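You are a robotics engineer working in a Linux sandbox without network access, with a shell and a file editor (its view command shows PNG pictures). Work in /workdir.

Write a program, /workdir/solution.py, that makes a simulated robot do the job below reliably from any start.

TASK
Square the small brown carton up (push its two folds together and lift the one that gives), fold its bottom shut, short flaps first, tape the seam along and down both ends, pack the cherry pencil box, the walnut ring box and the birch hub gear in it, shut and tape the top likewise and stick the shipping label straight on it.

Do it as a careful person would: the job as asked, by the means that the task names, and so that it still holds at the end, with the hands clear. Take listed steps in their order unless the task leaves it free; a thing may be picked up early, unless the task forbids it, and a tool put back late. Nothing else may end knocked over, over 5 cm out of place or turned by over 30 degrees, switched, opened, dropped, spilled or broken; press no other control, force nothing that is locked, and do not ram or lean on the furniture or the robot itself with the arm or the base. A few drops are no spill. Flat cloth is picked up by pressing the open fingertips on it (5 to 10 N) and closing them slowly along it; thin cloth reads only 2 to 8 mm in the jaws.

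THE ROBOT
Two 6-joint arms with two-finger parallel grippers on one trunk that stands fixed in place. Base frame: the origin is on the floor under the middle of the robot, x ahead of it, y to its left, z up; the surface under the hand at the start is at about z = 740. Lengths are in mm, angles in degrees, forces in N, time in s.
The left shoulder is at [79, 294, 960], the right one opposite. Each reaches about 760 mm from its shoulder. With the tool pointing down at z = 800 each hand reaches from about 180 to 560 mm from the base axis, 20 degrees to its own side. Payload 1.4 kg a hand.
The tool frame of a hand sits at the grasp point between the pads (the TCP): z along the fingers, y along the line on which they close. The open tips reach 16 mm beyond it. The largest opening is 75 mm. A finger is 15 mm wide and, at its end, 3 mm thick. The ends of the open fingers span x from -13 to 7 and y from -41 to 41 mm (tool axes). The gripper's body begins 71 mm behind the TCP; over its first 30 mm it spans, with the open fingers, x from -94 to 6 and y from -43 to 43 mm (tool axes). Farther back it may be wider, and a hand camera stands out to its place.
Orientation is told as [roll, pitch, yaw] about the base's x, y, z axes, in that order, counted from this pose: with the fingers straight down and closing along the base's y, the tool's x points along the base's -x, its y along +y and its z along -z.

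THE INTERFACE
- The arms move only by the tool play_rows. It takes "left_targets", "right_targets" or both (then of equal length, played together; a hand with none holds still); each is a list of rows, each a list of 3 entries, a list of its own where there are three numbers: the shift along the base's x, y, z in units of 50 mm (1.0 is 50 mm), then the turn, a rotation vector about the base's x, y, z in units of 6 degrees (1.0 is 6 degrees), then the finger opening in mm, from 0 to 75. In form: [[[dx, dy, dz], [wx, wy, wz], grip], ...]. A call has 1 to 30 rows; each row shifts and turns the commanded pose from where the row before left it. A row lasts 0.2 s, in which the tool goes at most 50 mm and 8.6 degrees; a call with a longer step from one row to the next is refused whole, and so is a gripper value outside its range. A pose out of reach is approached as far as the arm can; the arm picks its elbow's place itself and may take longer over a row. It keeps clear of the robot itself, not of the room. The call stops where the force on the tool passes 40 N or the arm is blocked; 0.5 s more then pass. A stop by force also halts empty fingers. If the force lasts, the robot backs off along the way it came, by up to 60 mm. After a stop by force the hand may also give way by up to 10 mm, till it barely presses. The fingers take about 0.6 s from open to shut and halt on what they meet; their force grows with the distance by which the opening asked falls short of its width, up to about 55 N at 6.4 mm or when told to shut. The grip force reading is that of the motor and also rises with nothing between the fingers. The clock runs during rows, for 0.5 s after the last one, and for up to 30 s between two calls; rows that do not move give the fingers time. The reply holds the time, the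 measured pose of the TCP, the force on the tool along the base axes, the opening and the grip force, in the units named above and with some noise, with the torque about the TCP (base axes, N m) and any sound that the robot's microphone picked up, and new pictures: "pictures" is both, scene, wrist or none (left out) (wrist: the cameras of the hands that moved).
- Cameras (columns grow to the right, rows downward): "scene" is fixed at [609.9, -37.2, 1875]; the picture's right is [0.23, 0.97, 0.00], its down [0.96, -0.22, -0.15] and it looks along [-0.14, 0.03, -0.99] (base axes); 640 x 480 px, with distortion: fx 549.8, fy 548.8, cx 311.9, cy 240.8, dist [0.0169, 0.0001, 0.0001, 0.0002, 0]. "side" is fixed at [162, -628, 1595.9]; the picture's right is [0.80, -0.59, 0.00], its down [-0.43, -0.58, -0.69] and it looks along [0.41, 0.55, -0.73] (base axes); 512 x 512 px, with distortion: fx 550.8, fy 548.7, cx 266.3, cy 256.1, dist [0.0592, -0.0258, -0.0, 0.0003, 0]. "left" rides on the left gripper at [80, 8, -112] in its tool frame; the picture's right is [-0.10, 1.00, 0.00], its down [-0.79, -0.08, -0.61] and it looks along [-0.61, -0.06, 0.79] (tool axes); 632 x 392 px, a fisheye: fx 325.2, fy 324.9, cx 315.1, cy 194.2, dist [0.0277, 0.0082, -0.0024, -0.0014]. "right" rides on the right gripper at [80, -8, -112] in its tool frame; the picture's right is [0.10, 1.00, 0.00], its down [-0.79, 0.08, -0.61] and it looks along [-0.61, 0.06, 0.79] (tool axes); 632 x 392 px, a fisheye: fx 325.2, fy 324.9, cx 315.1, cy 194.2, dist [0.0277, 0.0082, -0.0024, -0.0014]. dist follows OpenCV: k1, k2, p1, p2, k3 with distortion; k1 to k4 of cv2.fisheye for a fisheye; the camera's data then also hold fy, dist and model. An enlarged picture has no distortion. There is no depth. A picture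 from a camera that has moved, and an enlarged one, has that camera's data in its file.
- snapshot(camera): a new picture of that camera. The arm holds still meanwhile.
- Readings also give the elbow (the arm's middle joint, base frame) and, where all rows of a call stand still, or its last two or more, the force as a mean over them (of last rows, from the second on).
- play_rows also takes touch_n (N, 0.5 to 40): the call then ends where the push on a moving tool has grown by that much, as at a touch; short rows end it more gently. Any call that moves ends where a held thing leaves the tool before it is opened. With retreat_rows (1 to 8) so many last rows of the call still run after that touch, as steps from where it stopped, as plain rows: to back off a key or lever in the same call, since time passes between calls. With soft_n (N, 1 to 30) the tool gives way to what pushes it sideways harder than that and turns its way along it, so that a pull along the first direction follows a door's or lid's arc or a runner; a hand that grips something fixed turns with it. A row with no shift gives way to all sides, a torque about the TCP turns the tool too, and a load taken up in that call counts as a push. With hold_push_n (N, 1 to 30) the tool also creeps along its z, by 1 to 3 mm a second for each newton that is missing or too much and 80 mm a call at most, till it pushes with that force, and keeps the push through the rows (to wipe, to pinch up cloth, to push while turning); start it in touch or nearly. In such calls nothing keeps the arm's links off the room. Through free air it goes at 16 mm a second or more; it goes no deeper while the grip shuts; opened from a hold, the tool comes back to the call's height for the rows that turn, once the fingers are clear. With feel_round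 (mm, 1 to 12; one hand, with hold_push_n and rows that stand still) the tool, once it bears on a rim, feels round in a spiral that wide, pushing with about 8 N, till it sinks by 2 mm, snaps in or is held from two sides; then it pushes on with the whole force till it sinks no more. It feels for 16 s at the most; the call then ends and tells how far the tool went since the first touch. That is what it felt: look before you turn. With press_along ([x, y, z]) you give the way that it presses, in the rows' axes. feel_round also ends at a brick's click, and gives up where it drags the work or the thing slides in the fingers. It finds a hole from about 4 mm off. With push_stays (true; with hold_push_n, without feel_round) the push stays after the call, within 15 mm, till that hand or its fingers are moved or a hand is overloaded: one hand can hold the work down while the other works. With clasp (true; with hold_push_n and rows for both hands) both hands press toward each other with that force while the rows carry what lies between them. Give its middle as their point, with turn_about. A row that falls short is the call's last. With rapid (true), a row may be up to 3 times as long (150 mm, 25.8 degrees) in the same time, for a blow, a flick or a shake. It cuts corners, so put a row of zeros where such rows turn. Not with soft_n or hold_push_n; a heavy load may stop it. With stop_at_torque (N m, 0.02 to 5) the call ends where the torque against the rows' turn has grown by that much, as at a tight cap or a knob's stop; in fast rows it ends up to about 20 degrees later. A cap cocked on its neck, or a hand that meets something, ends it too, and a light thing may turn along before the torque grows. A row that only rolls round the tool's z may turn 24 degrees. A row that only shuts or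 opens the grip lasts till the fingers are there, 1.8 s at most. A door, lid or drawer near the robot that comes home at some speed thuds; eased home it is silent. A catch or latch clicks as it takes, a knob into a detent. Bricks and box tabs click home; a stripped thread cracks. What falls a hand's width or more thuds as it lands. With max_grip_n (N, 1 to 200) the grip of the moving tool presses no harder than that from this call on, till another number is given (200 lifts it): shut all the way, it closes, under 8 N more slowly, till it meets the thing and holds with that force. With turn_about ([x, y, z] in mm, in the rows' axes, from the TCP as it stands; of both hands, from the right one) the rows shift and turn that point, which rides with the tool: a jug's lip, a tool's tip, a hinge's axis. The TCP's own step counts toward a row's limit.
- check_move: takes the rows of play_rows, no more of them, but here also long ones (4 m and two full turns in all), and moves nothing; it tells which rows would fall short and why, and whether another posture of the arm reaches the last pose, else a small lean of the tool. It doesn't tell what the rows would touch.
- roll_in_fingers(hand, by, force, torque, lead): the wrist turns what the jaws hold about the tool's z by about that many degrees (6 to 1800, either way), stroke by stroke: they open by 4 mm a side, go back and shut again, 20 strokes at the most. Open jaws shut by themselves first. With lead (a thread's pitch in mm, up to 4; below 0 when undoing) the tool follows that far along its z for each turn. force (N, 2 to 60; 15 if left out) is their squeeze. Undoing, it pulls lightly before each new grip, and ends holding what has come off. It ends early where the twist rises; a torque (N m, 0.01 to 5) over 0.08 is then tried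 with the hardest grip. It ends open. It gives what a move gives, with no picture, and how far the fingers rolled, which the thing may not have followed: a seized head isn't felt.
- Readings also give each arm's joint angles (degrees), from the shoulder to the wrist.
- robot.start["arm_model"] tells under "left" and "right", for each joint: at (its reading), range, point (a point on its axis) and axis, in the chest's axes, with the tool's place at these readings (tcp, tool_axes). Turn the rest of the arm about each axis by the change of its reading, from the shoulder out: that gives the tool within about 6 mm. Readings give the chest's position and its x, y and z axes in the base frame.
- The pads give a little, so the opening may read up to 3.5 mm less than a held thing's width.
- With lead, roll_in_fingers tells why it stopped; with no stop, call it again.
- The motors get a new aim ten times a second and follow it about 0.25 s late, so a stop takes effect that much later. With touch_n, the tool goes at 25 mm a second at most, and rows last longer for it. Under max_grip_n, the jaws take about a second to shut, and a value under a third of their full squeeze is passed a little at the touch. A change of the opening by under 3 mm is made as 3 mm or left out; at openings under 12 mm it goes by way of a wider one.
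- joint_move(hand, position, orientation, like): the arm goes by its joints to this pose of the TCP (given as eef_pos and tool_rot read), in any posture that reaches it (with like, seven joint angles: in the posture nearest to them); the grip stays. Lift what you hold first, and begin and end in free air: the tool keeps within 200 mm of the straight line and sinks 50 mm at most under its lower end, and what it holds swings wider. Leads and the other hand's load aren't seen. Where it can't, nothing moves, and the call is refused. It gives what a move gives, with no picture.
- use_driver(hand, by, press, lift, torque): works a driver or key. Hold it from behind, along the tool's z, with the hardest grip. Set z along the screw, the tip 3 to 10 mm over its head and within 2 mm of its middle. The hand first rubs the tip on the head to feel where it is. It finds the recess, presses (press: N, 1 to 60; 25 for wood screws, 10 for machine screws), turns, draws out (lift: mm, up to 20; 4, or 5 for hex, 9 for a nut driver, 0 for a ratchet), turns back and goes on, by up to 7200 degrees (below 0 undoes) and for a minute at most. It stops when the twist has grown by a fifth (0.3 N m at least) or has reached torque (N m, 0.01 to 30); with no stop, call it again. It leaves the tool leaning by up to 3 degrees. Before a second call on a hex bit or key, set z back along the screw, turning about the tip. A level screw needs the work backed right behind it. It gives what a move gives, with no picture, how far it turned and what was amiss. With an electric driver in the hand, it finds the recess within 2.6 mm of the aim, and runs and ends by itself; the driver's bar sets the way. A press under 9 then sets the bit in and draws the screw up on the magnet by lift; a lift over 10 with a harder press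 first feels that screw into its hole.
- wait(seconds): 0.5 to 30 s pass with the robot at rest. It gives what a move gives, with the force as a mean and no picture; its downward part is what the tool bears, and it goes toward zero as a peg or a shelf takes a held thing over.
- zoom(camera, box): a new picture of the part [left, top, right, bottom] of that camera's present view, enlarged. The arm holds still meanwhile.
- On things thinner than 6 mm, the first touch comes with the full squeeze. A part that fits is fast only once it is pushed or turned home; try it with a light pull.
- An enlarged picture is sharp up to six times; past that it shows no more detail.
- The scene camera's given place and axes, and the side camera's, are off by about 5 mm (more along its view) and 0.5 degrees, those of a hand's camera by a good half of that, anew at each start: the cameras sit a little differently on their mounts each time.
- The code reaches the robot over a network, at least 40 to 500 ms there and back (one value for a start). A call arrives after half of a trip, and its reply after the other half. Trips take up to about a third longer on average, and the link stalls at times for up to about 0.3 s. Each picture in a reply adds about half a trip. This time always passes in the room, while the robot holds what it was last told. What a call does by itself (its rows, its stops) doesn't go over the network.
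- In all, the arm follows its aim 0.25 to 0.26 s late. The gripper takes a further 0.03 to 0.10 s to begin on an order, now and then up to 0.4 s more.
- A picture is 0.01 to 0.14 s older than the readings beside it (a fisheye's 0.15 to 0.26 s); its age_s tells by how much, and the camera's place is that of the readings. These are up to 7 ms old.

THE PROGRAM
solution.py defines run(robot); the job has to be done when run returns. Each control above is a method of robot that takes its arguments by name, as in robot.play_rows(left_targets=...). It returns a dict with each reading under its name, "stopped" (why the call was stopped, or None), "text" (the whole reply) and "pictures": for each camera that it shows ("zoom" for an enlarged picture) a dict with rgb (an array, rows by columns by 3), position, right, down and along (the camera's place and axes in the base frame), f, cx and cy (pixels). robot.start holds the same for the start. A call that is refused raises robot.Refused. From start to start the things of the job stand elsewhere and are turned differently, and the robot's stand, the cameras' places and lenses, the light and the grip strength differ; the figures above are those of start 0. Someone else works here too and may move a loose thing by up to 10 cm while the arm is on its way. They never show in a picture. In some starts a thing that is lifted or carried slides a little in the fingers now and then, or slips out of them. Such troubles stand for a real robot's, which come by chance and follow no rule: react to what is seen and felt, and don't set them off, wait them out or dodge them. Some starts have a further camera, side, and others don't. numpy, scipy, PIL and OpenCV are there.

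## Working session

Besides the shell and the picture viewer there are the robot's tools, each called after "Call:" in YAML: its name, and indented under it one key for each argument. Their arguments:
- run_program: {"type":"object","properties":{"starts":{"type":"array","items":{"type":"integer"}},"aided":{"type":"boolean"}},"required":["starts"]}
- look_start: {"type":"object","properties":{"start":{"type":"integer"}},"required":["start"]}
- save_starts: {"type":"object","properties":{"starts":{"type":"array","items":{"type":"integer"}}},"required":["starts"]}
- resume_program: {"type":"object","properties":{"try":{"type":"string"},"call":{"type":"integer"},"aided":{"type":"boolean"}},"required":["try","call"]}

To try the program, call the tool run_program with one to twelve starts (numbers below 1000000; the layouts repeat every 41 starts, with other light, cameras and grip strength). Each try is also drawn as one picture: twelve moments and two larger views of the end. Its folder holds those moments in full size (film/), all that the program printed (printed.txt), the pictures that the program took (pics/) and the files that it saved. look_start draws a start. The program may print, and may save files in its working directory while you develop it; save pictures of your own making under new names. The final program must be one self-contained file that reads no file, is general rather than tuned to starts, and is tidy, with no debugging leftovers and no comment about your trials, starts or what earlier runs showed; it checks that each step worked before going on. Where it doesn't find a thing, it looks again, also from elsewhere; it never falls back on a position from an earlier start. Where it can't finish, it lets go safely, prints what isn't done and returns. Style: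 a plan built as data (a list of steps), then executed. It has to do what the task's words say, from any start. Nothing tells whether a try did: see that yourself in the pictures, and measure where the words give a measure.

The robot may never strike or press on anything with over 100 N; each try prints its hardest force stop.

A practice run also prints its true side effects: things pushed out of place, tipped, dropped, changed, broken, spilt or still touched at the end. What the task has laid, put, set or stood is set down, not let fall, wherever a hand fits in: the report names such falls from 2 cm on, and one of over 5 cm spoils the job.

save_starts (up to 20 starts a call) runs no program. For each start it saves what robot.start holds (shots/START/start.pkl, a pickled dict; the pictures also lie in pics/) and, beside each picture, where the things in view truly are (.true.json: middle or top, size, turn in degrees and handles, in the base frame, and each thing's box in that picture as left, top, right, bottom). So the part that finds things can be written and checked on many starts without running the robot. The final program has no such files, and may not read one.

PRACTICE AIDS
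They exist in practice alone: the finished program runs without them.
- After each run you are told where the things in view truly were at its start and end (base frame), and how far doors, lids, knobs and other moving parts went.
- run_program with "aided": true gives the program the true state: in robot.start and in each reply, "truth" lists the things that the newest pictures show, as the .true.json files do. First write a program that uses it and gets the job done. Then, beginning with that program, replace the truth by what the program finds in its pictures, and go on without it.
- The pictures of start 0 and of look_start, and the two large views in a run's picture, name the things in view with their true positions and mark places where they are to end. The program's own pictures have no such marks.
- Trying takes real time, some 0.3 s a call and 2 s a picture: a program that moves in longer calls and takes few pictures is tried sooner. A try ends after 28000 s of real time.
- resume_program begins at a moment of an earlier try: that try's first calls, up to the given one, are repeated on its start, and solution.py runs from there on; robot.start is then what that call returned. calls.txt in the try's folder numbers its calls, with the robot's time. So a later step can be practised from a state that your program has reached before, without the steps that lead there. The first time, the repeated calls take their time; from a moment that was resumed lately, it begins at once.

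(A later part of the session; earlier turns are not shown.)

```bash
cd /workdir; cat src/f_form.py
```

```text
# ----------------------------------------------------------------------------- forming the carton

FORMING = 410, 0, -75                                   # where the tube is stood to be squared
OPENED = 14                                             # from this angle on a finger fits into the lying tube


def on_flat(hand, place, point, up=0, push=STILL):
    """The shut fingertips on a point of the flat carton, leaning as far as the arm's reach asks."""
    p = vec(*place[:2], TABLE + 10 + up) + turn(place[2] * Z) @ point
    way = p - vec(60, 300 * SIDE[hand], p[2])
    return At(p, tool(yaw_of(way), np.interp(norm(way), (250, 400, 680), (-10, 12, 48))), 0, push)


def next_stroke(job):
    """Places that bring the flat carton nearer to its goal, past the things around it; none once it is there."""
    now = job.box.numbers[:3]
    off = (job.opening_place - now) * (1, 1, 0) + wrap(job.opening_place[2] - now[2]) * Z
    room = job.room(FLAT_CARTON.balls, now)
    if (np.abs(off) < (11, 20, 6)).all():
        return []
    steps = np.array([off * LEVEL + aside + a * np.clip(off[2], -42, 42) * Z for aside in grid(90, 15) for a in np.linspace(0, 1, 7)])
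    parts = np.linspace(0, 1, 7)
    least = np.min([job.room(FLAT_CARTON.balls, now + t * steps) for t in parts[1:]], 0)
    cost = norm((off - steps) * (1, 1, 4)) + 20 * np.maximum(min(room, job.room(FLAT_CARTON.balls, now + off), 15) - 2 - least, 0)
    return [now + t * steps[cost.argmin()] for t in parts]


def slide_flat(job):
    """Slides the flat carton under the fingertips of both hands to where it can be opened."""
    def touching(place, *how):
        line = heading(-90 - (places[0][2] + places[-1][2]) / 2)
        return {hand: on_flat(hand, place, -SIDE[hand] * line / np.abs(line / (145, 98, 1)).max(), *how) for hand in HANDS}

    def dragging(before, place):
        ways = {hand: at.p - touching(before)[hand].p for hand, at in touching(place).items()}
        return {hand: At(at.p, at.R, push=4 * ways[hand] / max(norm(ways[hand]), 2) - 7 * Z) for hand, at in touching(place).items()}

    for _ in range(8):
        if not (places := next_stroke(job)):
            return
        if norm(job.approach(lambda box: touching(box.numbers[:3], 70)).numbers[:3] - places[0]) > 12:
            continue
        job.move(15, **touching(places[0], 15))
        job.move(5, **touching(places[0]))
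        job.move(rows=4, **touching(places[0], 0, -7 * Z)); job.rig.show('pressed')
        job.move(10, **together(*map(dragging, places, places[1:]))); job.rig.show('slid')
        for _ in range(2):
            lags = {hand: (at.p - job.arms[hand].now.p) * LEVEL for hand, at in touching(places[-1]).items()}
            if max(map(norm, lags.values())) > 6:
                job.move(10, **{hand: At(job.arms[hand].goal.p + np.clip(lag, -20, 20)) for hand, lag in lags.items()}); job.rig.show('more')
        job.move(rows=3, **touching(places[-1]))
        job.move(15, **touching(places[-1], 70))
        job.box = flat_box(*places[-1])
        job.park(*HANDS)
        job.find_box(*HANDS, free=HANDS)
    raise Fault('the flat carton does not follow the fingers')


def at_fold(box, hand, out, up):
    """The shut fingers beyond one fold of the flat carton, their flat side toward it."""
    inward, lean = SIDE[hand] * box.u, 30 * (hand == LEFT)
    return At(box.middle * LEVEL - (186 + out) * inward + (TABLE + up) * Z, aim(tan(lean) * inward - Z, box.up), 0, STILL)


def open_flat(job):
    """Pushes the two folds together and lifts the right one, so that the carton opens into a tube."""
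    def pressing(force):
        return At(foot, push=max(force - 7, 6) * u - 18 * Z)

    def lifting(angle, force=0, out=6):
        return At(corner + (out + WIDTH * cos(angle)) * u + (1 + WIDTH * sin(angle) - np.interp(angle, (10, 60), (0, 18))) * Z,
                  aim(-tan(np.interp(angle, (28, 70, 90), (0, 5, 20))) * u - Z, box.up), 0, -force * u)

    if job.box.shear > OPENED:
        return
    slide_flat(job)
    box = job.approach(lambda box: {hand: at_fold(box, hand, 20, 90) for hand in HANDS})
    job.move(**{hand: at_fold(box, hand, 20, 35) for hand in HANDS})
    if norm(job.find_box(*HANDS).middle - box.middle) > 20:
        raise Fault('the carton has been moved')
    box = job.box
    u, out = box.u, {LEFT: 10, RIGHT: 16}
    job.move(**{hand: at_fold(box, hand, out[hand], 12) for hand in HANDS})
    job.move(3, rows=5, **{hand: [at_fold(box, hand, out[hand], -3), At(push=-5 * Z)] for hand in HANDS})
    for hand in HANDS:
        print('touch', hand, job.eyes.touched(hand, TABLE))
    foot = job.left.now.p
    job.move(8, rows=3, left=pressing(0), right=[at_fold(box, RIGHT, -4, 5), At(at_fold(box, RIGHT, -10, 5).p, push=-12 * u)])
    job.rig.show('pushed')
    corner = box.middle * LEVEL + TABLE * Z + ((job.left.now.p - box.middle) @ u + LENGTH + 3) * u
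    angles = 2, 2.5, 3, 3.5, *np.arange(4, 9, 0.7), 11, 13, 16, *range(20, 86, 5)
    forces = np.interp(angles, (1.5, 4, 9, 16, 25, 35, 60, 75), (13, 29, 29, 22, 14, 10, 4, 2))
    job.move(left=[*map(pressing, forces)], right=[*map(lifting, angles, forces)])
    job.rig.show('up'); job.rig.seen()
    job.move(right=[*map(lifting, (70, 55, 40, 25)), lifting(20, out=46), raised(lifting(20, out=46), 110)])
    job.move(rows=3, left=At(push=STILL))
    job.move(left=At(job.left.goal.p - 25 * u + 110 * Z))
    middle = corner - (LENGTH - WIDTH * cos(26)) / 2 * u
    job.box = box.but(x=middle[0], y=middle[1], shear=26)
    if job.find_box(*HANDS, free=HANDS, shear=10).shear < OPENED:
        raise Fault('the carton stayed flat')


def stand_on_flaps(job):
    """Pinches the upper bottom flap of the lying tube and swings the tube onto its top flaps."""
    def swinging(angle, way, up=0, grip=None, back=0):
        box, end = job.box, job.box.but(ON_FLAPS, **dict(zip(NUMBERS, FORMING)))
        u = heading(box.yaw + way * (end.yaw - box.yaw))
        rim = turn(-angle * u) @ np.cross(u, Z)
        hinge = (1 - way) * (box.crease(FAR)[0] - 40 * box.u) + way * (end.crease(FAR)[0] - 40 * end.u)
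        hinge[2] = TABLE + (HEIGHT + FLAP) * sin(angle) + (5 + WIDTH * sin(box.shear)) * cos(angle) + up
        inward = -turn(-max(45 - angle, 0) * u) @ rim
        return At(hinge + 52 * rim - back * inward, aim(inward + tan(30) * u, -u), grip, STILL)

    job.park(RIGHT)
    job.approach(lambda box: {LEFT: swinging(0, 0, 50, 54, 22)}, shear=3)
    job.move(left=swinging(0, 0, -6, 54, 22))
    job.move(10, left=swinging(0, 0, -2, 54, -8))
    job.move(rows=5, left=swinging(0, 0, 18, 0, -4))
    job.rig.show('pinch')
    if job.left.width < 1.2:
        raise Fault('the fingers missed the bottom flap')
    job.move(20, left=[swinging(45, 0.1, 25), swinging(62, 0.6, 25), swinging(90, 1, 25)])
    job.move(8, left=swinging(90, 1, -1))
    job.move(rows=3, left=At(grip=30))
    job.move(left=backed(job.left.goal, 80))
    job.box = job.box.but(ON_FLAPS, **dict(zip(NUMBERS, FORMING)))
    job.study_box([LEFT], 1, shear=5)


def on_diagonal(box, shear, out=0, up=0, force=0):
    """The sides of the shut fingers on the two sharp corners of the standing tube."""
    diagonal, poses = unit(LENGTH * box.u + WIDTH * box.s), {}
    ahead = cos(52) * np.cross(Z, diagonal) - sin(52) * Z
    half = np.hypot(LENGTH + WIDTH * cos(shear), WIDTH * sin(shear)) / 2
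    for hand in HANDS:
        inward = SIDE[hand] * diagonal
        poses[hand] = At(box.middle - (half + 5 + out) * inward + 30 * ahead + up * Z,
                         aim(ahead + tan(17) * inward, np.cross(diagonal, -ahead)), 0, force * inward)
    return poses


def square_up(job):
    """Squeezes the long diagonal past square, so far that the tube springs back square."""
    shear = 145
    for attempt in range(4):
        box = job.approach(lambda box: on_diagonal(box, box.shear, 45, 60), shear=4)
        job.move(**on_diagonal(box, box.shear, 25))
        job.move(8, **together(on_diagonal(box, box.shear, 3),
                               *(on_diagonal(box, a, force=3) for a in np.linspace(box.shear + 15, shear, 4))))
        job.rig.show('squeezed'); job.rig.seen()
        job.move(10, **together(on_diagonal(box, 100), on_diagonal(box, 80, 25)))
        job.move(**on_diagonal(box, 80, 45, 110))
        job.box = box.but(yaw=yaw_of(LENGTH * box.u + WIDTH * box.s) - atan2(WIDTH, LENGTH), shear=96)
        box = job.find_box(*HANDS, shear=10)
        if box.shear > 93:
            return
        shear += 98 - box.shear
    raise Fault('the carton does not stay square')
```

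```bash
cd /workdir; cat src/e_job.py src/m_plan.py; cat dev/harness.py dev/e.py dev/x.sh dev/sum.sh dev/l2.sh
```

```text
# ----------------------------------------------------------------------------- the workplace

PARKED = vec(-10, -25, 110, 55, 90, 0)
WORK_YAW = -39.0                                        # the carton's heading at which both arms reach all they must


def together(*poses):
    """Waypoints by hand, from a row of poses of both hands."""
    return {hand: [pose[hand] for pose in poses] for hand in poses[0]}


def backed(at, by, grip=None):
    """The same pose, drawn back along the fingers."""
    return At(at.p - by * at.R[:, 2], at.R, at.grip if grip is None else grip, STILL)


def raised(at, by, grip=None):
    return At(at.p + by * Z, at.R, at.grip if grip is None else grip, STILL)


def distinct(places, apart=12):
    return [place for k, place in enumerate(places) if all(norm(place - other) > apart for other in places[:k])]


class Job:
    """The robot and what it knows of the things on the table."""

    def __init__(self, rig):
        self.rig, self.eyes, self.arms = rig, rig.eyes, rig.arms
        self.move, self.left, self.right = rig.move, rig.left, rig.right
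        self.table = self.box = self.opening_place = self.spot = self.label = self.held = None
        self.places, self.taken, self.packed = {}, {}, []

    def things(self, *without):
        return [block for thing, place in self.places.items() if thing not in without for block in thing.blocks(place)]

    def loose(self, *without):
        return self.things(*without) + (self.box.plates() if self.box else [])

    def walls(self):
        return [] if self.table is None else set_down(WALLS, *self.table)

    def blocks(self, *without):
        return self.loose(*without) + self.walls()

    def room(self, balls, places):
        """How far these balls, laid at each of the places, are from the things that must stay where they are."""
        return np.min([block.gap(laid(balls, places)) for block in self.things(*ITEMS)], 0)

    def margin(self, points):
        """How far inside the table's edges these points lie."""
        top = TABLE_TOP.model(self.table)[0]
        return (top.half - np.abs((points - top.c) @ top.axes))[..., :2].min(-1)

    def ease(self, hand, poses, opening, blocks):
        """How much the arm has to spare in these poses, in its joints and all round; below 0 they will not do."""
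        q = np.array([self.arms[hand].joints(at) for at in poses])
        if leeway(q).min() < 9:
            return leeway(q).min() - 9
        balls = arm_balls(hand, q, opening)
        room = [block.gap(balls).min() for block in blocks] + [(balls[:, 4:, 2] - balls[:, 4:, 3]).min() - TABLE + 8]
        return min(leeway(q).min() - 9, gap_to_trunk(balls).min() - 15, 2 * min(room) - 10)

    def go(self, **goals):
        for hand, goal in goals.items():
            self.rig.travel(hand, goal, self.blocks())

    def park(self, *hands):
        self.go(**{hand: PARKED for hand in hands if norm(self.arms[hand].q - PARKED) > 10})

    def look_from_elsewhere(self, hand, target, sights, **options):
        q, sight = self.eyes.vantage(hand, target, self.blocks(), sights, **options)
        self.go(**{hand: q})
        sights.append(sight)
        return self.eyes.look(hand)

    def fit_box(self, views, states=({},), **spread):
        """Fits the carton's outline, in one of these states; the numbers named may be about so far from what is believed."""
        loose = dict.fromkeys(NUMBERS[4:], 1.5) if self.box.shear > 5 else {}
        spread = {'x': 12, 'y': 12, 'yaw': 5, **loose, **spread}

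        def model(numbers):
            return self.box.but(**dict(zip(spread, numbers))).plates()

        guess = np.array([self.box[name] for name in spread])
        turned = [guess + a * (np.arange(len(guess)) == 2) for a in (0, -8, 8, -16, 16, -26, 26)]
        views = [view.without(self.things(PLACARD)) for view in views]
        places = distinct([guess] + [search([self.eyes.updated(view)], model, turned, grid(120, 8))[1] for view in views[:2]])
        guesses = [[state.get(name, value) for name, value in zip(spread, place)] for place in places for state in states]
        found = self.eyes.locate(views, model, guesses, list(spread.values()))
        if found is not None:
            self.box = self.box.but(**dict(zip(spread, found)))
        return found is not None

    def fit_thing(self, views, thing, least=0.55):
        place = self.places[thing]
        turned = [place + (0, 0, a) for a in np.linspace(-45, 45, 13) if abs(a) <= thing.period / 2]
        views = [view.without(self.loose(thing, PLACARD)) for view in views]
        guesses = [place] + [search([self.eyes.updated(view)], thing.model, turned, grid(130, 5), thing.kind, 5)[1] for view in views]
        found = self.eyes.locate(views, thing.model, distinct(guesses, 6), (10, 10, 6), least, kind=thing.kind)
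        if found is not None:
            self.places[thing] = found
        return found is not None

    def seek(self, name, fits, middle, size, hands, free):
        """Looks from above and from these hands until the views fit; the free hands may move for a better look."""
        views, sights = [self.eyes.look(around=middle, size=size)] + [self.eyes.look(hand) for hand in hands], []
        for hand in (*free, *free, None):
            if fits(views):
                return
            if hand:
                views = [self.look_from_elsewhere(hand, middle, sights), self.eyes.look(around=middle, size=size)]
        raise Fault(f'the {name} is not to be seen')

    def find(self, thing, *hands, free=()):
        middle = thing.model(self.places[thing])[0].c
        self.seek(thing.name, lambda views: self.fit_thing(views, thing), middle, thing.span + 240, hands, free)
        return self.places[thing]

    def find_box(self, *hands, free=(), **spread):
        self.seek('carton', lambda views: self.fit_box(views, **spread), self.box.middle, 520, hands, free)
        return self.box

    def approach(self, poses, **spread):
        """Brings hands to their poses at the carton and looks from there; goes again if it is not where it was."""
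        for _ in range(3):
            goals = poses(self.box)
            self.go(**goals)
            again = poses(self.find_box(*goals, **spread))
            if all(norm(again[hand].p - goals[hand].p) < 30 for hand in goals):
                return self.box
        raise Fault('the carton does not stay where it is')

    def study_box(self, hands=HANDS, looks=2, **spread):
        """Looks at the carton from several sides, which also tells where the hands truly are."""
        views, sights = [self.eyes.look(around=self.box.middle, size=520)], []
        for hand in hands:
            for _ in range(looks):
                views.append(self.look_from_elsewhere(hand, self.box.middle, sights))
            self.park(hand)
        if not self.fit_box(views, **spread):
            self.find_box(free=hands, **spread)
        return self.box


# ----------------------------------------------------------------------------- picking and putting

class Hold:
    """A hand's hold on a thing: the fingertips and the tool axes, in the thing's own axes."""

    def __init__(self, hand, thing, tip, R, width=None, worth=25):
        self.hand, self.thing, self.tip, self.R, self.worth = hand, thing, vec(*tip), R, worth
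        self.width = width or thing.width
        self.opening = min(75, self.width + 30)

    def at(self, place, up=0, back=0, grip=None):
        axes = turn(place[2] * Z)
        return backed(At(vec(place[0], place[1], TABLE + up) + axes @ self.tip, axes @ self.R), back, grip)

    def in_hand(self, points):
        return (points - self.tip) @ self.R + TIP

    def cargo(self):
        return np.c_[self.in_hand(self.thing.balls[:, :3]), self.thing.balls[:, 3]]

    def ease(self, job, place, blocks):
        return job.ease(self.hand, [self.at(place, *offset) for offset in ((0, 0), (25, 70))], self.opening, blocks)


def easiest(job, holds):
    """Of these holds on a thing, the easiest and the thing's place as it counts for that hold; None if none will do."""
    thing, blocks = holds[0].thing, job.blocks(holds[0].thing)
    ways = [(hold, job.places[thing] + (0, 0, a)) for hold in holds for a in range(0, 360, thing.period)]
    ease = [min(hold.ease(job, place, blocks), hold.worth) for hold, place in ways]
    return ways[np.argmax(ease)] if max(ease) >= 0 else None


def holds_it(job, hold):
    return -5 < job.arms[hold.hand].width - hold.width < 4


def check_hold(job, hold):
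    if not holds_it(job, hold):
        raise Fault(f'the {hold.thing.name} is not in the fingers')


def reach_for(job, hold):
    """Brings the open fingers round a thing, looking on the way; false if it is not where it was."""
    hand, thing = hold.hand, hold.thing
    job.go(**{hand: hold.at(job.places[thing], 25, 70, hold.opening)})
    for speed, offsets in ((15, [(25, 40), (25, 10)]), (8, [(0, 0)])):
        before, q = job.places[thing], job.arms[hand].q
        place = job.find(thing, hand, free=[hand])
        if norm(hold.at(place).p - hold.at(before).p) > 20 or abs(place[2] - before[2]) > 20:
            return False
        if norm(job.arms[hand].q - q) > 15:
            job.go(**{hand: hold.at(place, 25, 70)})
            job.move(15, **{hand: hold.at(place, 25, 10)})
        job.move(speed, **{hand: [hold.at(place, *offset) for offset in offsets]})
        job.rig.settle(hand, within=2.5)
    return True


def pick(job, *holds):
    """Takes a thing up from the table by one of these holds."""
    thing = holds[0].thing
    for _ in range(6):
        if not (way := easiest(job, holds)):
            raise Fault(f'the {thing.name} is out of reach')
        hold, job.places[thing] = way
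        if not reach_for(job, hold):
            continue
        hand, arm, place = hold.hand, job.arms[hold.hand], job.places[thing]
        job.move(rows=5, **{hand: At(grip=0)})
        job.rig.show('grip', [hand])
        if holds_it(job, hold):
            job.held, arm.load, arm.cargo = hold, (thing.weight, hold.in_hand(thing.middle)), hold.cargo()
            job.taken.setdefault(thing, []).append(job.places.pop(thing))
            job.move(15, **{hand: [hold.at(place, 30), hold.at(place, 50, 60)]})
            check_hold(job, hold)
            return hold
        job.move(rows=3, **{hand: At(grip=hold.opening)})
        job.move(20, **{hand: hold.at(place, 25, 70)})
    raise Fault(f'the {thing.name} could not be taken')


def release(job, hold, by):
    arm = job.arms[hold.hand]
    check_hold(job, hold)
    job.held = arm.load = arm.cargo = None
    job.move(rows=2, **{hold.hand: At(push=-1 * Z)})
    job.move(rows=4, **{hold.hand: At(grip=min(75, hold.width + by), push=STILL)})


def put(job, hold, place):
    """Sets what is held down on the table."""
    hand = hold.hand
    job.arms[hand].point = TIP
    job.go(**{hand: hold.at(place, 50, 60)})
    job.move(15, **{hand: [hold.at(place, 30), hold.at(place, 15)]})
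    job.move(5, **{hand: hold.at(place)})
    release(job, hold, 30)
    job.move(20, **{hand: hold.at(place, 25, 70)})
    job.places[hold.thing] = np.array(place, float)

# ----------------------------------------------------------------------------- the plan

def choose_places(job):
    """Within what the arms can reach, where to open the carton and where to shut it, clear of the things that stay."""
    def roomiest(balls, liked, xs, ys, dislike):
        places = np.array([(x, y, liked[2]) for x in xs for y in ys], float)
        return places[np.argmax(np.minimum(job.room(np.array(balls), places), 35) - norm((places - liked) * dislike))]

    fingers = [(x, y, z, r) for x in (-205, 205) for y, z, r in ((0, 15, 15), (20, 55, 25), (50, 110, 45))]
    job.opening_place = roomiest([*FLAT_CARTON.balls, *fingers], (435, job.box['y'], -90), range(410, 451, 5), range(-100, 41, 10), (0.3, 0.05, 0))
    corners = [(x, y, z, 3) for x in (-113, 113) for y in (-78, -40, 0, 40, 78) for z in (3, 70)]
    gun = [(147, y, 54, 14) for y in (-20, 20)] + [(206, 0, 160, 60)]
    job.spot = roomiest(corners + gun, (432, -55, WORK_YAW), range(402, 443, 5), range(-75, -34, 5), (0.4, 0.4, 0))[:2]


class Step:
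    """Actions that are tried again from the first if one of them fails."""

    def __init__(self, text, *actions, tries=3):
        self.text, self.actions, self.tries = text, actions, tries


def shutting(end):
    return [Step(f'fold the {end} shut, short flaps first, and take the tape gun',
                 shift_box, fold_short_flaps, trap_short_flaps, fold_near_flap, hold_long_flaps, take_gun),
            Step(f"tape the {end}'s seam along and down both ends", tape_right_end, tape_left_end, tries=1),
            Step('lay the tape gun down', lay_gun_down)]


PLAN = [Step('find the table', find_table),
        Step('find the things on it', survey),
        Step('choose the places of work', choose_places, Job.study_box),
        Step('move the goods out of the way', make_room),
        Step('open the flat carton', open_flat, tries=5),
        Step('stand it bottom up', stand_on_flaps),
        Step('square it up', square_up),
        *(Step(f'crease the {flap} short flap', partial(crease_short_flap, flap=flap)) for flap in (RIGHT, LEFT)),
        Step('turn the tape gun for the taping', turn_gun),
        *shutting('bottom'),
        Step('turn the carton over', bring_to_turning, turn_over, tries=1),
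        *(Step(f'pack the {thing.name}', partial(pack, thing=thing)) for thing in PACKING),
        *shutting('top'),
        Step('put the tape gun back', return_gun),
        Step('stick the label on', stick_label),
        Step('press the label down', press_label)]

LET_GO = [dict(zip(NUMBERS[4:], angles)) for angles in            # how the flaps come to rest when the shutting is broken off
          ((24, 24, 0, 0), (55, 55, 0, 0), (88, 55, 0, 0), (88, 86, 0, 30), (88, 88, 25, 33), (88, 88, 48, 33), (88, 88, 48, 48))]


def back_off(job, hand):
    """Lets go and draws the hand clear; what it carries is put back."""
    arm = job.arms[hand]
    job.move(rows=3, **{hand: At(arm.now.p, push=STILL)})
    if job.held and job.held.hand == hand and holds_it(job, job.held):
        job.move(10, **{hand: raised(arm.goal, np.clip(TABLE + 200 - arm.goal.p[2], 20, 190))})
        put(job, job.held, job.taken[job.held.thing][-1])
    arm.point, arm.load, arm.cargo = TIP, None, None
    if job.rig.gap(hand, arm.q, arm.grip, job.loose()) < 30:
        job.move(rows=3, **{hand: At(grip=min(75, arm.width + 25 * (arm.width > 1.2)))})
        ways = [raised(backed(arm.goal, back), up) for back, up in ((60, 0), (45, 25), (25, 50), (0, 60))]
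        spare = [min(arm.leeway(at), job.rig.gap(hand, arm.joints(at), arm.grip, []) - 20, 0) for at in ways]
        job.move(15, **{hand: ways[np.argmax(spare)]})


def let_go_of_all(job):
    """Frees and parks both hands, as far as that can be done."""
    for action in (back_off, Job.park):
        for hand in (RIGHT, LEFT):
            try:
                action(job, hand)
            except Fault as fault:
                print(f'The {hand} hand is not clear: {fault}.')
    job.held = None


def look_again(job):
    for thing in job.taken:
        if thing not in job.places and thing not in job.packed:
            discover(job, thing, look_round(job, {}), {})
    if job.box and job.box.shear > 70 and job.box[RIGHT] > 10:
        job.study_box(looks=1, states=[{}, *LET_GO], shear=4, **dict.fromkeys(NUMBERS[4:], 8))
    elif job.box:
        job.find_box(free=HANDS, shear=5)


def carry_out(job, step):
    for attempt in range(step.tries):
        try:
            if attempt:
                look_again(job)
            for action in step.actions:
                action(job)
            return True
        except Fault as fault:
            print(f'Could not {step.text}: {fault}.')
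            let_go_of_all(job)
    return False


def run(robot):
    job = Job(Rig(robot))
    for done, step in enumerate(PLAN):
        if not carry_out(job, step):
            print('Not done: ' + '; '.join(step.text for step in PLAN[done:]) + '.')
            return
    print('The carton is packed, taped and labelled.')
# ---- dev harness
import pickle, json, traceback, sys
np.set_printoptions(precision=1, suppress=True, linewidth=220, formatter={"float_kind": lambda v: f"{v:.1f}".replace(".0", "")})
_log = open('log.txt', 'a') if __name__ == '<run_path>' else None
_print = print
def print(*a): _print(*a, file=_log, flush=True)
def dproject(c, P):
    d = P - c['position']; return np.stack([c['cx'] + c['f'] * (d @ c['right']) / (d @ c['along']), c['cy'] + c['f'] * (d @ c['down']) / (d @ c['along'])], -1)
THINGS = {t.name: t for t in (*ITEMS, LABEL, GUN, PLACARD, FLAT_CARTON)}
def _enc(o):
    if isinstance(o, Thing): return '@' + o.name
    if type(o).__module__ in ('<run_path>', '__main__', __name__) and hasattr(o, '__dict__') and not callable(o): return ('__obj__', type(o).__name__, _enc(o.__dict__))
    if isinstance(o, dict): return {_enc(k): _enc(v) for k, v in o.items()}
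    if isinstance(o, list): return [_enc(v) for v in o]
    return o
def _dec(o):
    if isinstance(o, str) and o[:1] == '@': return THINGS[o[1:]]
    if isinstance(o, tuple) and len(o) == 3 and isinstance(o[0], str) and o[0] == '__obj__':
        x = object.__new__(globals()[o[1]]); x.__dict__.update(_dec(o[2])); return x
    if isinstance(o, dict): return {_dec(k): _dec(v) for k, v in o.items()}
    if isinstance(o, list): return [_dec(v) for v in o]
    return o
def load_states(run):
    import os
    if os.path.exists(f'/workdir/runs/{run}/states.pkl'): return pickle.load(open(f'/workdir/runs/{run}/states.pkl', 'rb'))
    st = {}
    with open(f'/workdir/runs/{run}/states.log', 'rb') as f:
        while f.peek(1): st.update(pickle.load(f))
    return st
class DevRig(Rig):
    def __init__(s, robot, resume=None):
        if resume: robot.start['pictures'] = load_states(resume[0]).get(-2) or pickle.load(open(f'/workdir/shots/{resume[0].split("start")[1]}/start.pkl', 'rb'))['pictures']
        for h in HANDS:
            for k, v in (('_tool_rot', [0, 0, 0]), ('_eef_pos', [400, 300 * SIDE[h], 900]), ('_width', 0), ('_contact_force', [0, 0, 0])): robot.start.setdefault(h + k, v)
        Rig.__init__(s, robot); s.n = 0; s.mem = {}; s.states = {}; s.written = set()
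        if resume:
            st = load_states(resume[0]); s.states = {k: v for k, v in st.items() if k <= resume[1]}
            d = _dec(pickle.loads(st[resume[1]])); s.arms, s.mem, s.n = d['arms'], d['mem'], resume[1]; s.left, s.right = s.arms[LEFT], s.arms[RIGHT]; s.dcams = st[-1]; s.eyes.scene_error, s.eyes.doubt = d['eyes']; [a.__dict__.setdefault('trim', np.zeros(6)) for a in s.arms.values()]
        else: s.states[-2] = {'scene': robot.start['pictures']['scene']}; s.dcams = s.states[-1] = {k: {**robot.start['pictures'][k], 'rgb': robot.start['pictures'][k]['rgb'].shape} for k in ('scene', 'side') if k in robot.start['pictures']}
    def keep(s):
        if hasattr(s, 'job'): s.mem['job'] = {k: v for k, v in s.job.__dict__.items() if k not in ('rig', 'eyes', 'arms', 'move', 'left', 'right')}
        s.states[s.n] = pickle.dumps(_enc(dict(arms=s.arms, mem=s.mem, eyes=(s.eyes.scene_error, s.eyes.doubt))))
        with open('states.log', 'ab') as f: pickle.dump({k: v for k, v in s.states.items() if k == s.n or k not in s.written}, f); s.written = set(s.states)
    def call(s, control, **a):
        r = Rig.call(s, control, **a); s.n += 1
        if control == 'play_rows':
            x = [l for l in r['text'].splitlines() if not l.startswith(('clock', 'left_', 'right_', 'chest')) and 'joints allow' not in l and 'stops so far' not in l and 'picture' not in l]
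            if x or r['stopped']: print(f'   [{s.n}] >>', str(x)[:170])
        s.keep(); return r
    def show(s, tag='', hands=HANDS):
        if not getattr(s, 'verbose', False): return
        t = f"[{s.n}] {tag} t={s.reply.get('clock')}"
        for h in hands:
            a = s.arms[h]; t += f"\n    {h[0]} p={a.now.p} e={a.now.p-a.goal.p} er={turn_of(a.now.R@a.goal.R.T)} F={a.force} w={a.width} q={np.round(a.q).astype(int)}"
        print(t); s.keep()
    def dsave(s, name, p):
        cv2.imwrite(f'v{s.n:03d}_{name}.png', p['rgb'][:, :, ::-1])
        pickle.dump(dict(cam={k: v for k, v in p.items() if k != 'rgb'}, truth=s.reply.get('truth'), arms=_enc(s.arms)), open(f'v{s.n:03d}_{name}.pkl', 'wb'))
    def dlook(s, cam, P, size, name):
        if cam in HANDS: s.dsave(name, s.call('snapshot', camera=cam)['pictures'][cam]); return
        if cam not in s.dcams: cam = 'scene'
        c = s.dcams[cam]; u = dproject(c, np.asarray(P, float)); h, w = c['rgb'][:2]
        k = size / 2 * c['f'] / norm(P - np.array(c['position'])); kx = k * w / h
        s.dsave(name, s.call('zoom', camera=cam, box=[int(b) for b in (max(0, u[0] - kx), max(0, u[1] - k), min(w, u[0] + kx), min(h, u[1] + k))])['pictures']['zoom'])
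    def oracle(s, **paths):
        import re
        rows = {}
        for h, path in paths.items():
            a = copy.copy(s.arms[h]); last = a.sent; rows[h + '_targets'] = []
            for at in path:
                p, R = a.command(At(grip=0, push=STILL).after(a.goal).after(a.goal) if at is None else at.after(a.goal)); rows[h + '_targets'].append([((p - last[0]) / 50).tolist(), (turn_of(R @ last[1].T) / 6).tolist(), float(a.grip)]); last = p, R
        if 'DRY' in globals(): return ''
        t = s.robot.check_move(**rows)['text']; m = re.findall(r'(\w)\w+ hand would fall short: row (\d+).*?: (.*?); short by ([\d.]+)', t)
        return ' '.join(f'{h}{k}{"A" if "other arm" in w else "B" if "body" in w else "J"}' for h, k, w, d in m) or ('ok' if 'every row' in t else t[:60])
    def truth(s):
        t = s.reply.get('truth') or []
        if isinstance(t, dict): t = t['things']
        return {x['name'].replace('small brown carton ', ''): x for x in t}
    def carton(s):
        T = s.truth(); o = ''
        if 'small brown carton' in T:
            x = T['small brown carton']; o += f"C {x['centre']} yaw {x['yaw']} tilt {x['tilt']} "
        o += ' '.join(f"{''.join(w[0] for w in k.split())}={x['now']:.0f}" for k, x in sorted(T.items(), key=lambda kv: kv[0].split()[1:]+kv[0].split()[:1]) if 'now' in x)
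        print('   ', o)
    def seen(s):
        if 'DRY' in globals(): return
        s.call('snapshot', camera='scene'); s.carton()
    def sketch(s, views, blocks, name, others=()):
        for k, v in enumerate(views):
            v = s.eyes.updated(v); im = np.ascontiguousarray(v.rgb[:, :, ::-1].astype(np.uint8))
            for p in outline(v, blocks)[2]: cv2.circle(im, tuple(int(round(c * 8)) for c in p), 9, (0, 255, 0), -1, cv2.LINE_AA, 3)
            cv2.imwrite(f'v{s.n:03d}_{name}{k}.png', im)
class DevJob(Job):
    def __init__(s, robot, resume=None):
        rig = DevRig(robot, resume); Job.__init__(s, rig); s.sk = True
        s.__dict__.update(rig.mem.get('job', {})); rig.job = s
    def fit_box(s, views, **spread):
        if 'DRY' in globals(): return True
        pickle.dump(_enc(dict(views=[dict(v.__dict__, rgb=v.rgb.astype(np.uint8), images={}) for v in views], box=s.box, spread=spread, arms=s.arms, eyes=(s.eyes.scene_error, s.eyes.doubt), truth=s.rig.truth())), open(f'f{s.rig.n:03d}.pkl', 'wb'))
        b0 = s.box; e0 = {h: a.now.p for h, a in s.arms.items()}; ok = Job.fit_box(s, views, **spread); z, cov, cnt = s.eyes.last
        T = s.rig.truth(); x = T.get('small brown carton'); t = ''
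        if x:
            f = s.box.crease(NEAR)[0] - 50.5 * s.box.up
            if s.box.stance == UPRIGHT: f = s.box.crease(FAR)[0] - 50.5 * Z
            t = f"err {f - x['centre']} {wrap(s.box.yaw - x['yaw'], 180):.1f}"
        print(f"[{s.rig.n}] fit {ok} {s.box.numbers} d={(s.box.numbers - b0.numbers)[:4]} cnt={cnt.tolist()} |s|={norm(z[len(spread) + 3:]):.1f} {t}"); s.rig.carton()
        if s.sk: s.rig.sketch(views, s.box.plates(), 'fit')
        s.rig.keep(); return ok
    def where(job, n): job.rig.rest(); box=job.box; A=np.c_[box.u,box.w,Z]; print(f'[{job.rig.n}]',n,(job.right.now.p-box.at())@A,'er',turn_of(job.right.now.R@job.right.goal.R.T)@A,'F',job.right.force@A); job.rig.keep()
    def see(job, n, al=90, up=-10): job.where(n); job.rig.dlook('side', job.box.at(al,0,up), 260, n)
    def fit_thing(s, views, thing, *a):
        if 'DRY' in globals(): return True
        pickle.dump(_enc(dict(views=[dict(v.__dict__, rgb=v.rgb.astype(np.uint8), images={}) for v in views], place=s.places[thing], thing=thing.name, arms=s.arms, eyes=(s.eyes.scene_error, s.eyes.doubt), truth=s.rig.truth())), open(f't{s.rig.n:03d}.pkl', 'wb'))
        p0 = s.places[thing]; ok = Job.fit_thing(s, views, thing, *a); z, cov, cnt = s.eyes.last; p = s.places[thing]
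        t = [f"true {x['centre']} {x['yaw']}" for k, x in s.rig.truth().items() if thing.name in k and 'feeder' not in k]
        print(f"[{s.rig.n}] {thing.name} {ok} {p} d={p - p0} cnt={cnt.tolist()} |s|={norm(z[3:]):.1f}", *t)
        if s.sk: s.rig.sketch(views, thing.model(p), 'fit')
        s.rig.keep(); return ok
if 'DRY' in globals(): Eyes.look = lambda s, *a, **k: None; Rig.rest = lambda s: None
def run(robot):
    try: exp(robot)
    except Exception: print(traceback.format_exc()[-1200:])
def drive(robot, resume=None, first=None, last=None, verbose=True):
    j = DevJob(robot, resume); j.rig.verbose = verbose; j.sk = False
    if first is None: first = getattr(j, 'step', 0)
    for k, step in list(enumerate(PLAN))[first:last]:
        j.step = k; j.rig.keep(); print(f'== [{j.rig.n}] {k} {step.text} t={j.rig.reply.get("clock")}')
        if not carry_out(j, step): print('== GAVE UP'); break
    else: j.step = k + 1; j.rig.keep(); print(f'== [{j.rig.n}] END t={j.rig.reply.get("clock")}')
    return j
def which(robot, *cands):
    import re
    t = robot.start.get('clock')
    if t is None: t = float(re.search(r'clock:? *([\d.]+)', robot.start['text']).group(1))
    def at(c): return float([l for l in open(f'/workdir/runs/{c[0]}/calls.txt') if l.split()[0] == str(c[1])][0].split()[1])
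    return min(cands, key=lambda c: abs(at(c) - t))
def step_of(text, k=0): return [i for i, s in enumerate(PLAN) if text in s.text][k]
def exp(robot):
    drive(robot)
#!/bin/bash
cd /workdir; cat src/[a-z]_*.py dev/harness.py dev/e.py > solution.py; python3 -m py_compile solution.py
#!/bin/bash
# per start: faults and where it ended
cd /workdir; n=${1:-$(ls -d runs/* | sort | tail -1 | sed 's/runs.//; s/_.*//')}
for d in $(ls -d runs/${n}_* | sort -t t -k3 -n); do echo "## $d"; grep -E "^(==|Could|The |Trace|.*Error|   \[[0-9]+\] >>)" $d/log.txt | grep -v "\[.stops so far: [0-9]*.\]" | awk '/^== \[/{last=$0; next} {if(last!="")print last; last=""; print} END{if(last!="")print last}' | cut -c1-${2:-200}; done
#!/bin/bash
cd /workdir; r=$(ls runs | sort | tail -1); bash dev/lg.sh ${1:-$r} ${2:-0} ${3:-9999} ${4:-150} | sed 's/er=\[[^]]*\]//; s/q=\[.*//; s/\b[a-z]*f=-*0 //g'
```

```bash
cd /workdir; cat src/k_label.py src/i_turn.py src/d_box.py src/d_things.py
```

```text
# ----------------------------------------------------------------------------- the label

def on_label(middle, yaw, along, up, pitch, swing, side):
    """The fingers on a label's end. It lies along the heading yaw, and slopes down from them by the pitch."""
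    ahead, across = cos(pitch) * heading(yaw) - sin(pitch) * Z, heading(yaw + 90)
    return At(middle + along * heading(yaw) + up * Z,
              aim(cos(swing) * ahead + sin(swing) * across, side * (cos(swing) * across - sin(swing) * ahead)), None, STILL)


def peeling(place, pitch, *hold):
    """The way to the label's free end on the feeder, and from there up with it."""
    def at(along, up, steeper):
        return on_label(LABEL.model(place)[0].c, place[2], along, up, pitch + steeper, *hold)

    return [backed(at(-44, 25, 7), 60, 34), backed(at(-44, 0, 0), 35), at(-44, 0, 0), at(-34, 30, 7), at(-18, 65, 17), at(-18, 130, 17)]


def laying(box, across, turned, pitch, *hold):
    """The way down with the hanging label: its far end lands first and stays, the rest follows. Then the way out."""
    def at(along, up):
        return on_label(box.at(0, across, BOARD / 2), box.yaw + turned, along, up, pitch, *hold)

    lands, ends = 100 * sin(pitch + 13), 25 * sin(pitch) - 4
    heights = 150, lands + 15, lands - 5, (lands + ends) / 2, ends + 10, ends
    return [at(57 - np.sqrt(100 ** 2 - min(up, lands) ** 2), up) for up in heights] + [at(-75, ends + 4), at(-90, 70)]


def ways_with_label(job):
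    """The easiest way to hold the label that serves both to take it and to lay it."""
    def best(path, blocks, options):
        return max((min(job.ease(RIGHT, path(*option), 30, blocks), 8) - 0.1 * abs(option[-3] - 26), option) for option in options)

    ways = []
    for hold in itertools.product(range(-40, 41, 10), (-1, 1)):
        taking = best(lambda *o: peeling(job.places[LABEL], *o), job.blocks(LABEL), [(pitch, *hold) for pitch in (7, 14, 21, 28, 35, 42)])
        setting = best(lambda *o: laying(job.box, *o), job.things() + job.walls(),
                       [(*where, pitch, *hold) for where in itertools.product((-35, 35), (0, 180)) for pitch in (23, 30, 37, 44)])
        ways.append((min(taking[0], setting[0]) - abs(hold[0]) / 30, taking[1], setting[1]))
    if max(ways)[0] < -12:
        raise Fault('the label is out of reach')
    return max(ways)[1:]


def take_label(job, taking):
    job.go(right=peeling(job.places[LABEL], *taking)[0])
    for k, speed in ((1, 15), (2, 6)):
        job.move(speed, right=peeling(job.find(LABEL, RIGHT), *taking)[k])
        job.rig.settle(RIGHT)
    path = peeling(job.places[LABEL], *taking)
    job.move(rows=5, right=At(grip=0))
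    job.move(6, right=path[3:5])
    job.move(15, right=path[5])
    job.rig.show('label', [RIGHT]); job.rig.seen()
    if job.right.width < 0.15:
        raise Fault('the fingers missed the label')


def stick_label(job):
    job.find_box(free=HANDS, shear=2)
    taking, setting = ways_with_label(job)
    take_label(job, taking)
    pitch, swing, side = taking
    job.right.cargo = np.array([(*(TIP + out * vec(-side * sin(swing), 0, cos(swing))), 42) for out in (25, 65)])
    job.go(right=laying(job.box, *setting)[0])
    path = laying(job.find_box(RIGHT, shear=2), *setting)
    job.move(10, right=path[1])
    job.rig.settle(RIGHT)
    job.move(5, right=path[2:6])
    job.right.cargo = None
    job.move(rows=4, right=raised(path[5], 3, 10))
    job.move(5, right=path[6])
    job.move(10, right=path[7])
    job.park(RIGHT)
    job.label = vec(*job.box.at(0, setting[0])[:2], job.box.yaw)


def press_label(job):
    """Finds the label on the carton and presses it on all along with two fingertips."""
    def model(place):
        return [lying(*place, (114, 76, 0.4), job.box.at(0, 0, BOARD / 2)[2])]

    def fits(views):
        guesses = [search([view], model, [job.label + a * Z for a in range(-30, 31, 6)], grid(50, 5), paleness, 5)[1] for view in views]
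        found = job.eyes.locate(views, model, guesses, (8, 8, 5), kind=paleness)
        job.label = job.label if found is None else found
        return found is not None

    def dab(along, up, force=0):
        u = heading(wrap(job.label[2], 180))
        return At(model(job.label)[0].c + along * u + up * Z, aim(tan(25) * np.cross(Z, u) - Z, -np.cross(Z, u)), 14, -force * Z)

    job.seek('label', fits, model(job.label)[0].c, 330, (), [RIGHT])
    job.go(right=dab(-38, 60))
    for along in (-38, 0, 38):
        job.move(15, right=dab(along, 20))
        job.move(5, right=dab(along, 2))
        job.move(rows=4, right=dab(along, 0, 8)); job.rig.show('dab', [RIGHT]); job.rig.seen()
        job.move(rows=3, right=dab(along, 20))
    job.move(right=dab(38, 70))
    job.park(RIGHT)
    job.seek('label', fits, model(job.label)[0].c, 330, (), [RIGHT])
    askew = wrap(job.label[2] - job.find_box(free=HANDS, shear=2).yaw, 180)
    print(f'The label is {abs(askew):.1f} degrees off straight.')

# ----------------------------------------------------------------------------- turning the carton over

TURNING = 415, 15, -85                                  # where the carton is turned over and packed
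PIVOT = 95.0                                            # from the taped bottom to the line about which it swings
TIP_CORNERS = vec(*itertools.product((-5.5, 5.5), (-1.5, 1.5), (-1.5,)))


def pivots(place, height, rolls, out=0, force=0):
    """A corner of each hand's shut fingertips on an end of the carton; the hands are rolled about the line between them."""
    u, w, poses = heading(place[2]), heading(place[2] + 90), {}
    for hand, roll, toward, twist in zip(HANDS, rolls, (45, 34), (0, 25)):
        inward = SIDE[hand] * u
        R = turn(roll * u) @ aim(tan(toward) * inward - Z, -w) @ turn(twist * Z)
        corner = max(TIP_CORNERS @ R.T, key=inward.dot)
        poses[hand] = At(vec(*place[:2], TABLE + height) - (LENGTH / 2 + BOARD + 2 + out) * inward - corner, R, 0, force * inward)
    return poses


def clasp(job, height, rolls, aside=0):
    """Takes the carton between the fingertips, so far aside from the middle of its ends."""
    def place(box):
        return vec(*box.at(0, aside)[:2], box.yaw)

    held = place(job.approach(lambda box: pivots(place(box), height + 25, rolls, 32), shear=2))
    job.move(10, **pivots(held, height, rolls, 15))
    job.rig.settle(*HANDS)
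    job.move(5, **pivots(held, height, rolls))
    job.move(rows=5, **pivots(held, height, rolls, force=6.5)); job.rig.show('clasp'); job.rig.seen()
    return held


def unclasp(job, height, rolls):
    job.move(5, **pivots(TURNING, height - 3, rolls, force=5.5)); job.rig.show('down'); job.rig.seen()
    job.move(rows=5, **pivots(TURNING, height, rolls))
    job.move(10, **together(pivots(TURNING, height + 3, rolls, 15), pivots(TURNING, height + 20, rolls, 35)))


def bring_to_turning(job):
    if job.box.stance == ON_FLAPS and (np.abs(job.box.numbers[:3] - TURNING) > (25, 25, 8)).any():
        start = clasp(job, 120, (-3, 62))
        job.move(10, 4, **together(*(pivots(start + t * (TURNING - start), 131, rolls, force=6.5)
                                     for t, rolls in ((0, (-3, 62)), (0.5, (0, 50)), (1, (0, 35))))))
        job.rig.show('there'); job.rig.seen()
        unclasp(job, 120, (0, 35))
        job.box = job.box.but(**dict(zip(NUMBERS, TURNING)))


def turn_over(job):
    """Lifts the carton between two fingertips near its open rim, so that its taped bottom swings down by its weight."""
    if job.box.stance == UPRIGHT:
        return
    start = clasp(job, FLAP + HEIGHT + BOARD - PIVOT, (0, 12), 5)
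    job.move(20, 5, **together(pivots(start, 150, (10, 20), force=6.5), pivots(TURNING, 160, (45, 48), force=6.5)))
    job.rig.show('up'); job.rig.seen()
    job.move(spin=3, **together(*(pivots(TURNING, 150, rolls, force=5.5) for rolls in ((25, 60), (45, 40), (25, 55), (35, 45)))))
    job.rig.show('hanging'); job.rig.seen()
    unclasp(job, PIVOT, (30, 45))
    job.box = Box((*TURNING, 90, 0, 0, 0, 0), UPRIGHT)
    job.find_box(*HANDS, free=HANDS, shear=3, left=5, right=5)

# ----------------------------------------------------------------------------- the carton

LENGTH, WIDTH, HEIGHT, FLAP, BOARD = 220.0, 150.0, 101.0, 76.0, 3.0
STEP = 4.0                                              # the short flaps hinge so far below the long ones
LYING, ON_FLAPS, UPRIGHT = 'lying', 'on its flaps', 'upright'
NEAR, FAR = 'near', 'far'
NUMBERS = 'x', 'y', 'yaw', 'shear', LEFT, RIGHT, NEAR, FAR


class Box:
    """The carton: its place, its heading from the left end to the right, the angle at its near left
    corner, and how far each flap on the rim is folded. Lying, its rim faces the robot."""

    def __init__(self, numbers, stance):
        self.numbers, self.stance = np.array(numbers, float), stance
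        x, y, self.yaw, self.shear = self.numbers[:4]
        self.u, self.w, self.up = heading(self.yaw), heading(self.yaw + 90), Z
        if stance == LYING:
            self.w, self.up = Z, -self.w
            self.middle = vec(x, y, TABLE + BOARD + WIDTH / 2 * sin(self.shear))
        else:
            self.middle = vec(x, y, TABLE + HEIGHT / 2 + (FLAP if stance == ON_FLAPS else BOARD))
        self.s = cos(self.shear) * self.u + sin(self.shear) * self.w

    def __getitem__(self, name):
        return self.numbers[NUMBERS.index(name)]

    def but(self, stance=None, **changes):
        return Box([changes.get(name, self[name]) for name in NUMBERS], stance or self.stance)

    def at(self, along=0, across=0, up=0):
        """A point measured from the middle of the rim."""
        return self.middle + along * self.u + across * self.w + (up + HEIGHT / 2) * self.up

    def crease(self, flap):
        """The middle of a flap's crease, the direction of the crease, and the way inward."""
        sign = 1 if flap in (LEFT, NEAR) else -1
        if flap in HANDS:
            inward = sign * np.cross(self.s, self.up)
            return self.at(-sign * LENGTH / 2, 0, -STEP) - BOARD / 2 * inward, self.s, inward
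        return self.at() - sign * (WIDTH * self.s + BOARD * self.w) / 2, self.u, sign * self.w

    def plates(self):
        plates, lower = [], 0 if self.stance == UPRIGHT else FLAP
        for flap in NUMBERS[4:]:
            hinge, along, inward = self.crease(flap)
            length, height = (WIDTH, HEIGHT - 2 * STEP) if flap in HANDS else (LENGTH, HEIGHT)
            folded = cos(self[flap]) * self.up + sin(self[flap]) * inward
            for way, size in ((-self.up, (length + 2, BOARD, height + lower)), (folded, (length - 2, BOARD, FLAP))):
                plates.append(Block(hinge + size[2] / 2 * way, size, np.c_[along, np.cross(way, along), way]))
        return plates

    def bulk(self):
        """One block round it all."""
        axes = np.c_[self.u, self.w, self.up]
        points = np.vstack([plate.corners() for plate in self.plates()]) @ axes
        return Block(axes @ (points.max(0) + points.min(0)) / 2, np.ptp(points, axis=0), axes)


def flat_box(x, y, yaw):
    return Box((x, y, yaw, 2, 0, 0, 0, 0), LYING)

# ----------------------------------------------------------------------------- the other things

class Thing:
    """Something that lies on the table at a place (x, y, yaw). All else is given in its own axes: the blocks
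    whose outline shows in a kind of image, the blocks and balls that cover it, and how wide it is in the jaws."""

    def __init__(self, name, kind, shape, bulk=None, balls=None, width=0, weight=0, middle=(0, 0, 0), period=360, sketch=None):
        self.name, self.kind, self.shape, self.bulk, self.balls = name, kind, shape, bulk or shape, np.array(balls)
        self.width, self.weight, self.middle, self.period = width, weight, vec(*middle), period
        self.sketch = sketch or shape
        self.span = 2 * max(norm(block.c[:2]) + norm(block.half[:2]) for block in self.shape)

    def model(self, place):
        return set_down(self.shape, *place)

    def rough(self, place):
        return set_down(self.sketch, *place)

    def blocks(self, place):
        return set_down(self.bulk, *place)

    def cover(self, place):
        return laid(self.balls, place)


def laid(balls, places):
    places = np.asarray(places, float)
    return placed(balls, places * LEVEL + TABLE * Z, turn(places[..., 2:] * Z))


def standing(x, y, size):
    return Block((x, y, size[2] / 2), size)


GUN = Thing('tape gun', redness, [Block((-89, -17.5, 29), (127, 21, 30)), *drum((36, 8.5, 54), 37.5, 1)],
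            [standing(-89, -17.5, (128, 22, 46)), *drum((36, 8.5, 29), 54, 58, n=4), standing(122, -36, (64, 54, 58))],
            [(x, -17.5, 29, 19) for x in (-137, -110, -80, -50)] + [(141.5, -50.5, z, 13) for z in (14, 31, 48)]
            + [(36 + 30 * cos(a), 8.5 + 30 * sin(a), 31, 28) for a in range(0, 360, 60)] + [(110, -25, 22, 22)],
            width=22, weight=3.8, middle=(25, 0, 30))
PENCIL_BOX = Thing('pencil box', warmth, [standing(0, 0, (150, 48, 34))],
                   balls=[(x, 0, 17, 29) for x in range(-54, 55, 27)], width=48, weight=1, middle=(0, 0, 17), period=180)
RING_BOX = Thing('ring box', warmth, [standing(0, 0, (52, 52, 40))],
                 balls=[(0, 0, 20, 38)], width=52, weight=0.5, middle=(0, 0, 20), period=90)
GEAR = Thing('hub gear', faint_warmth, [Block((0, 0, 6), (54, 4.5, 12), turn(a * Z)) for a in range(0, 180, 30)]
             + drum((0, 0, 6), 19, 12, n=4) + drum((0, 0, 14), 12.5, 28, n=4), drum((0, 0, 14), 28, 28, n=4),
             balls=[(0, 0, 10, 29)], width=53, weight=0.2, middle=(0, 0, 8), period=30, sketch=drum((0, 0, 8), 24, 16, n=3))
LABEL = Thing('label', paleness, [Block((0, 0, 75), (114, 76, 0.4))], [standing(28, 0, (120, 122, 74)), standing(-44, 0, (28, 76, 76))])
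FLAT_CARTON = Thing('carton', warmth, [standing(0, 0, (373, 253, 8))], period=180,
                    balls=[(182.5 * x / 6, 122.5 * y / 4, 4, 4) for x in range(-6, 7) for y in range(-4, 5) if abs(x) == 6 or abs(y) == 4])
PLACARD = Thing('placard', lightness, [Block((-21, 0, 130), (1, 421, 300), turn(30 * Y))],
                [Block((x, 0, 130), (4, 424, 304), turn(lean * Y)) for x, lean in ((-21, 30), (76, -10))] + [standing(3, 0, (198, 424, 10))])
TABLE_TOP = Thing('table', coolness, [Block((0, 0, 0), (700, 1200, 0.2))])
WALLS = [standing(0, 700, (3000, 200, 1500)), standing(450, 0, (200, 3000, 1500))]
ITEMS = PENCIL_BOX, RING_BOX, GEAR
```

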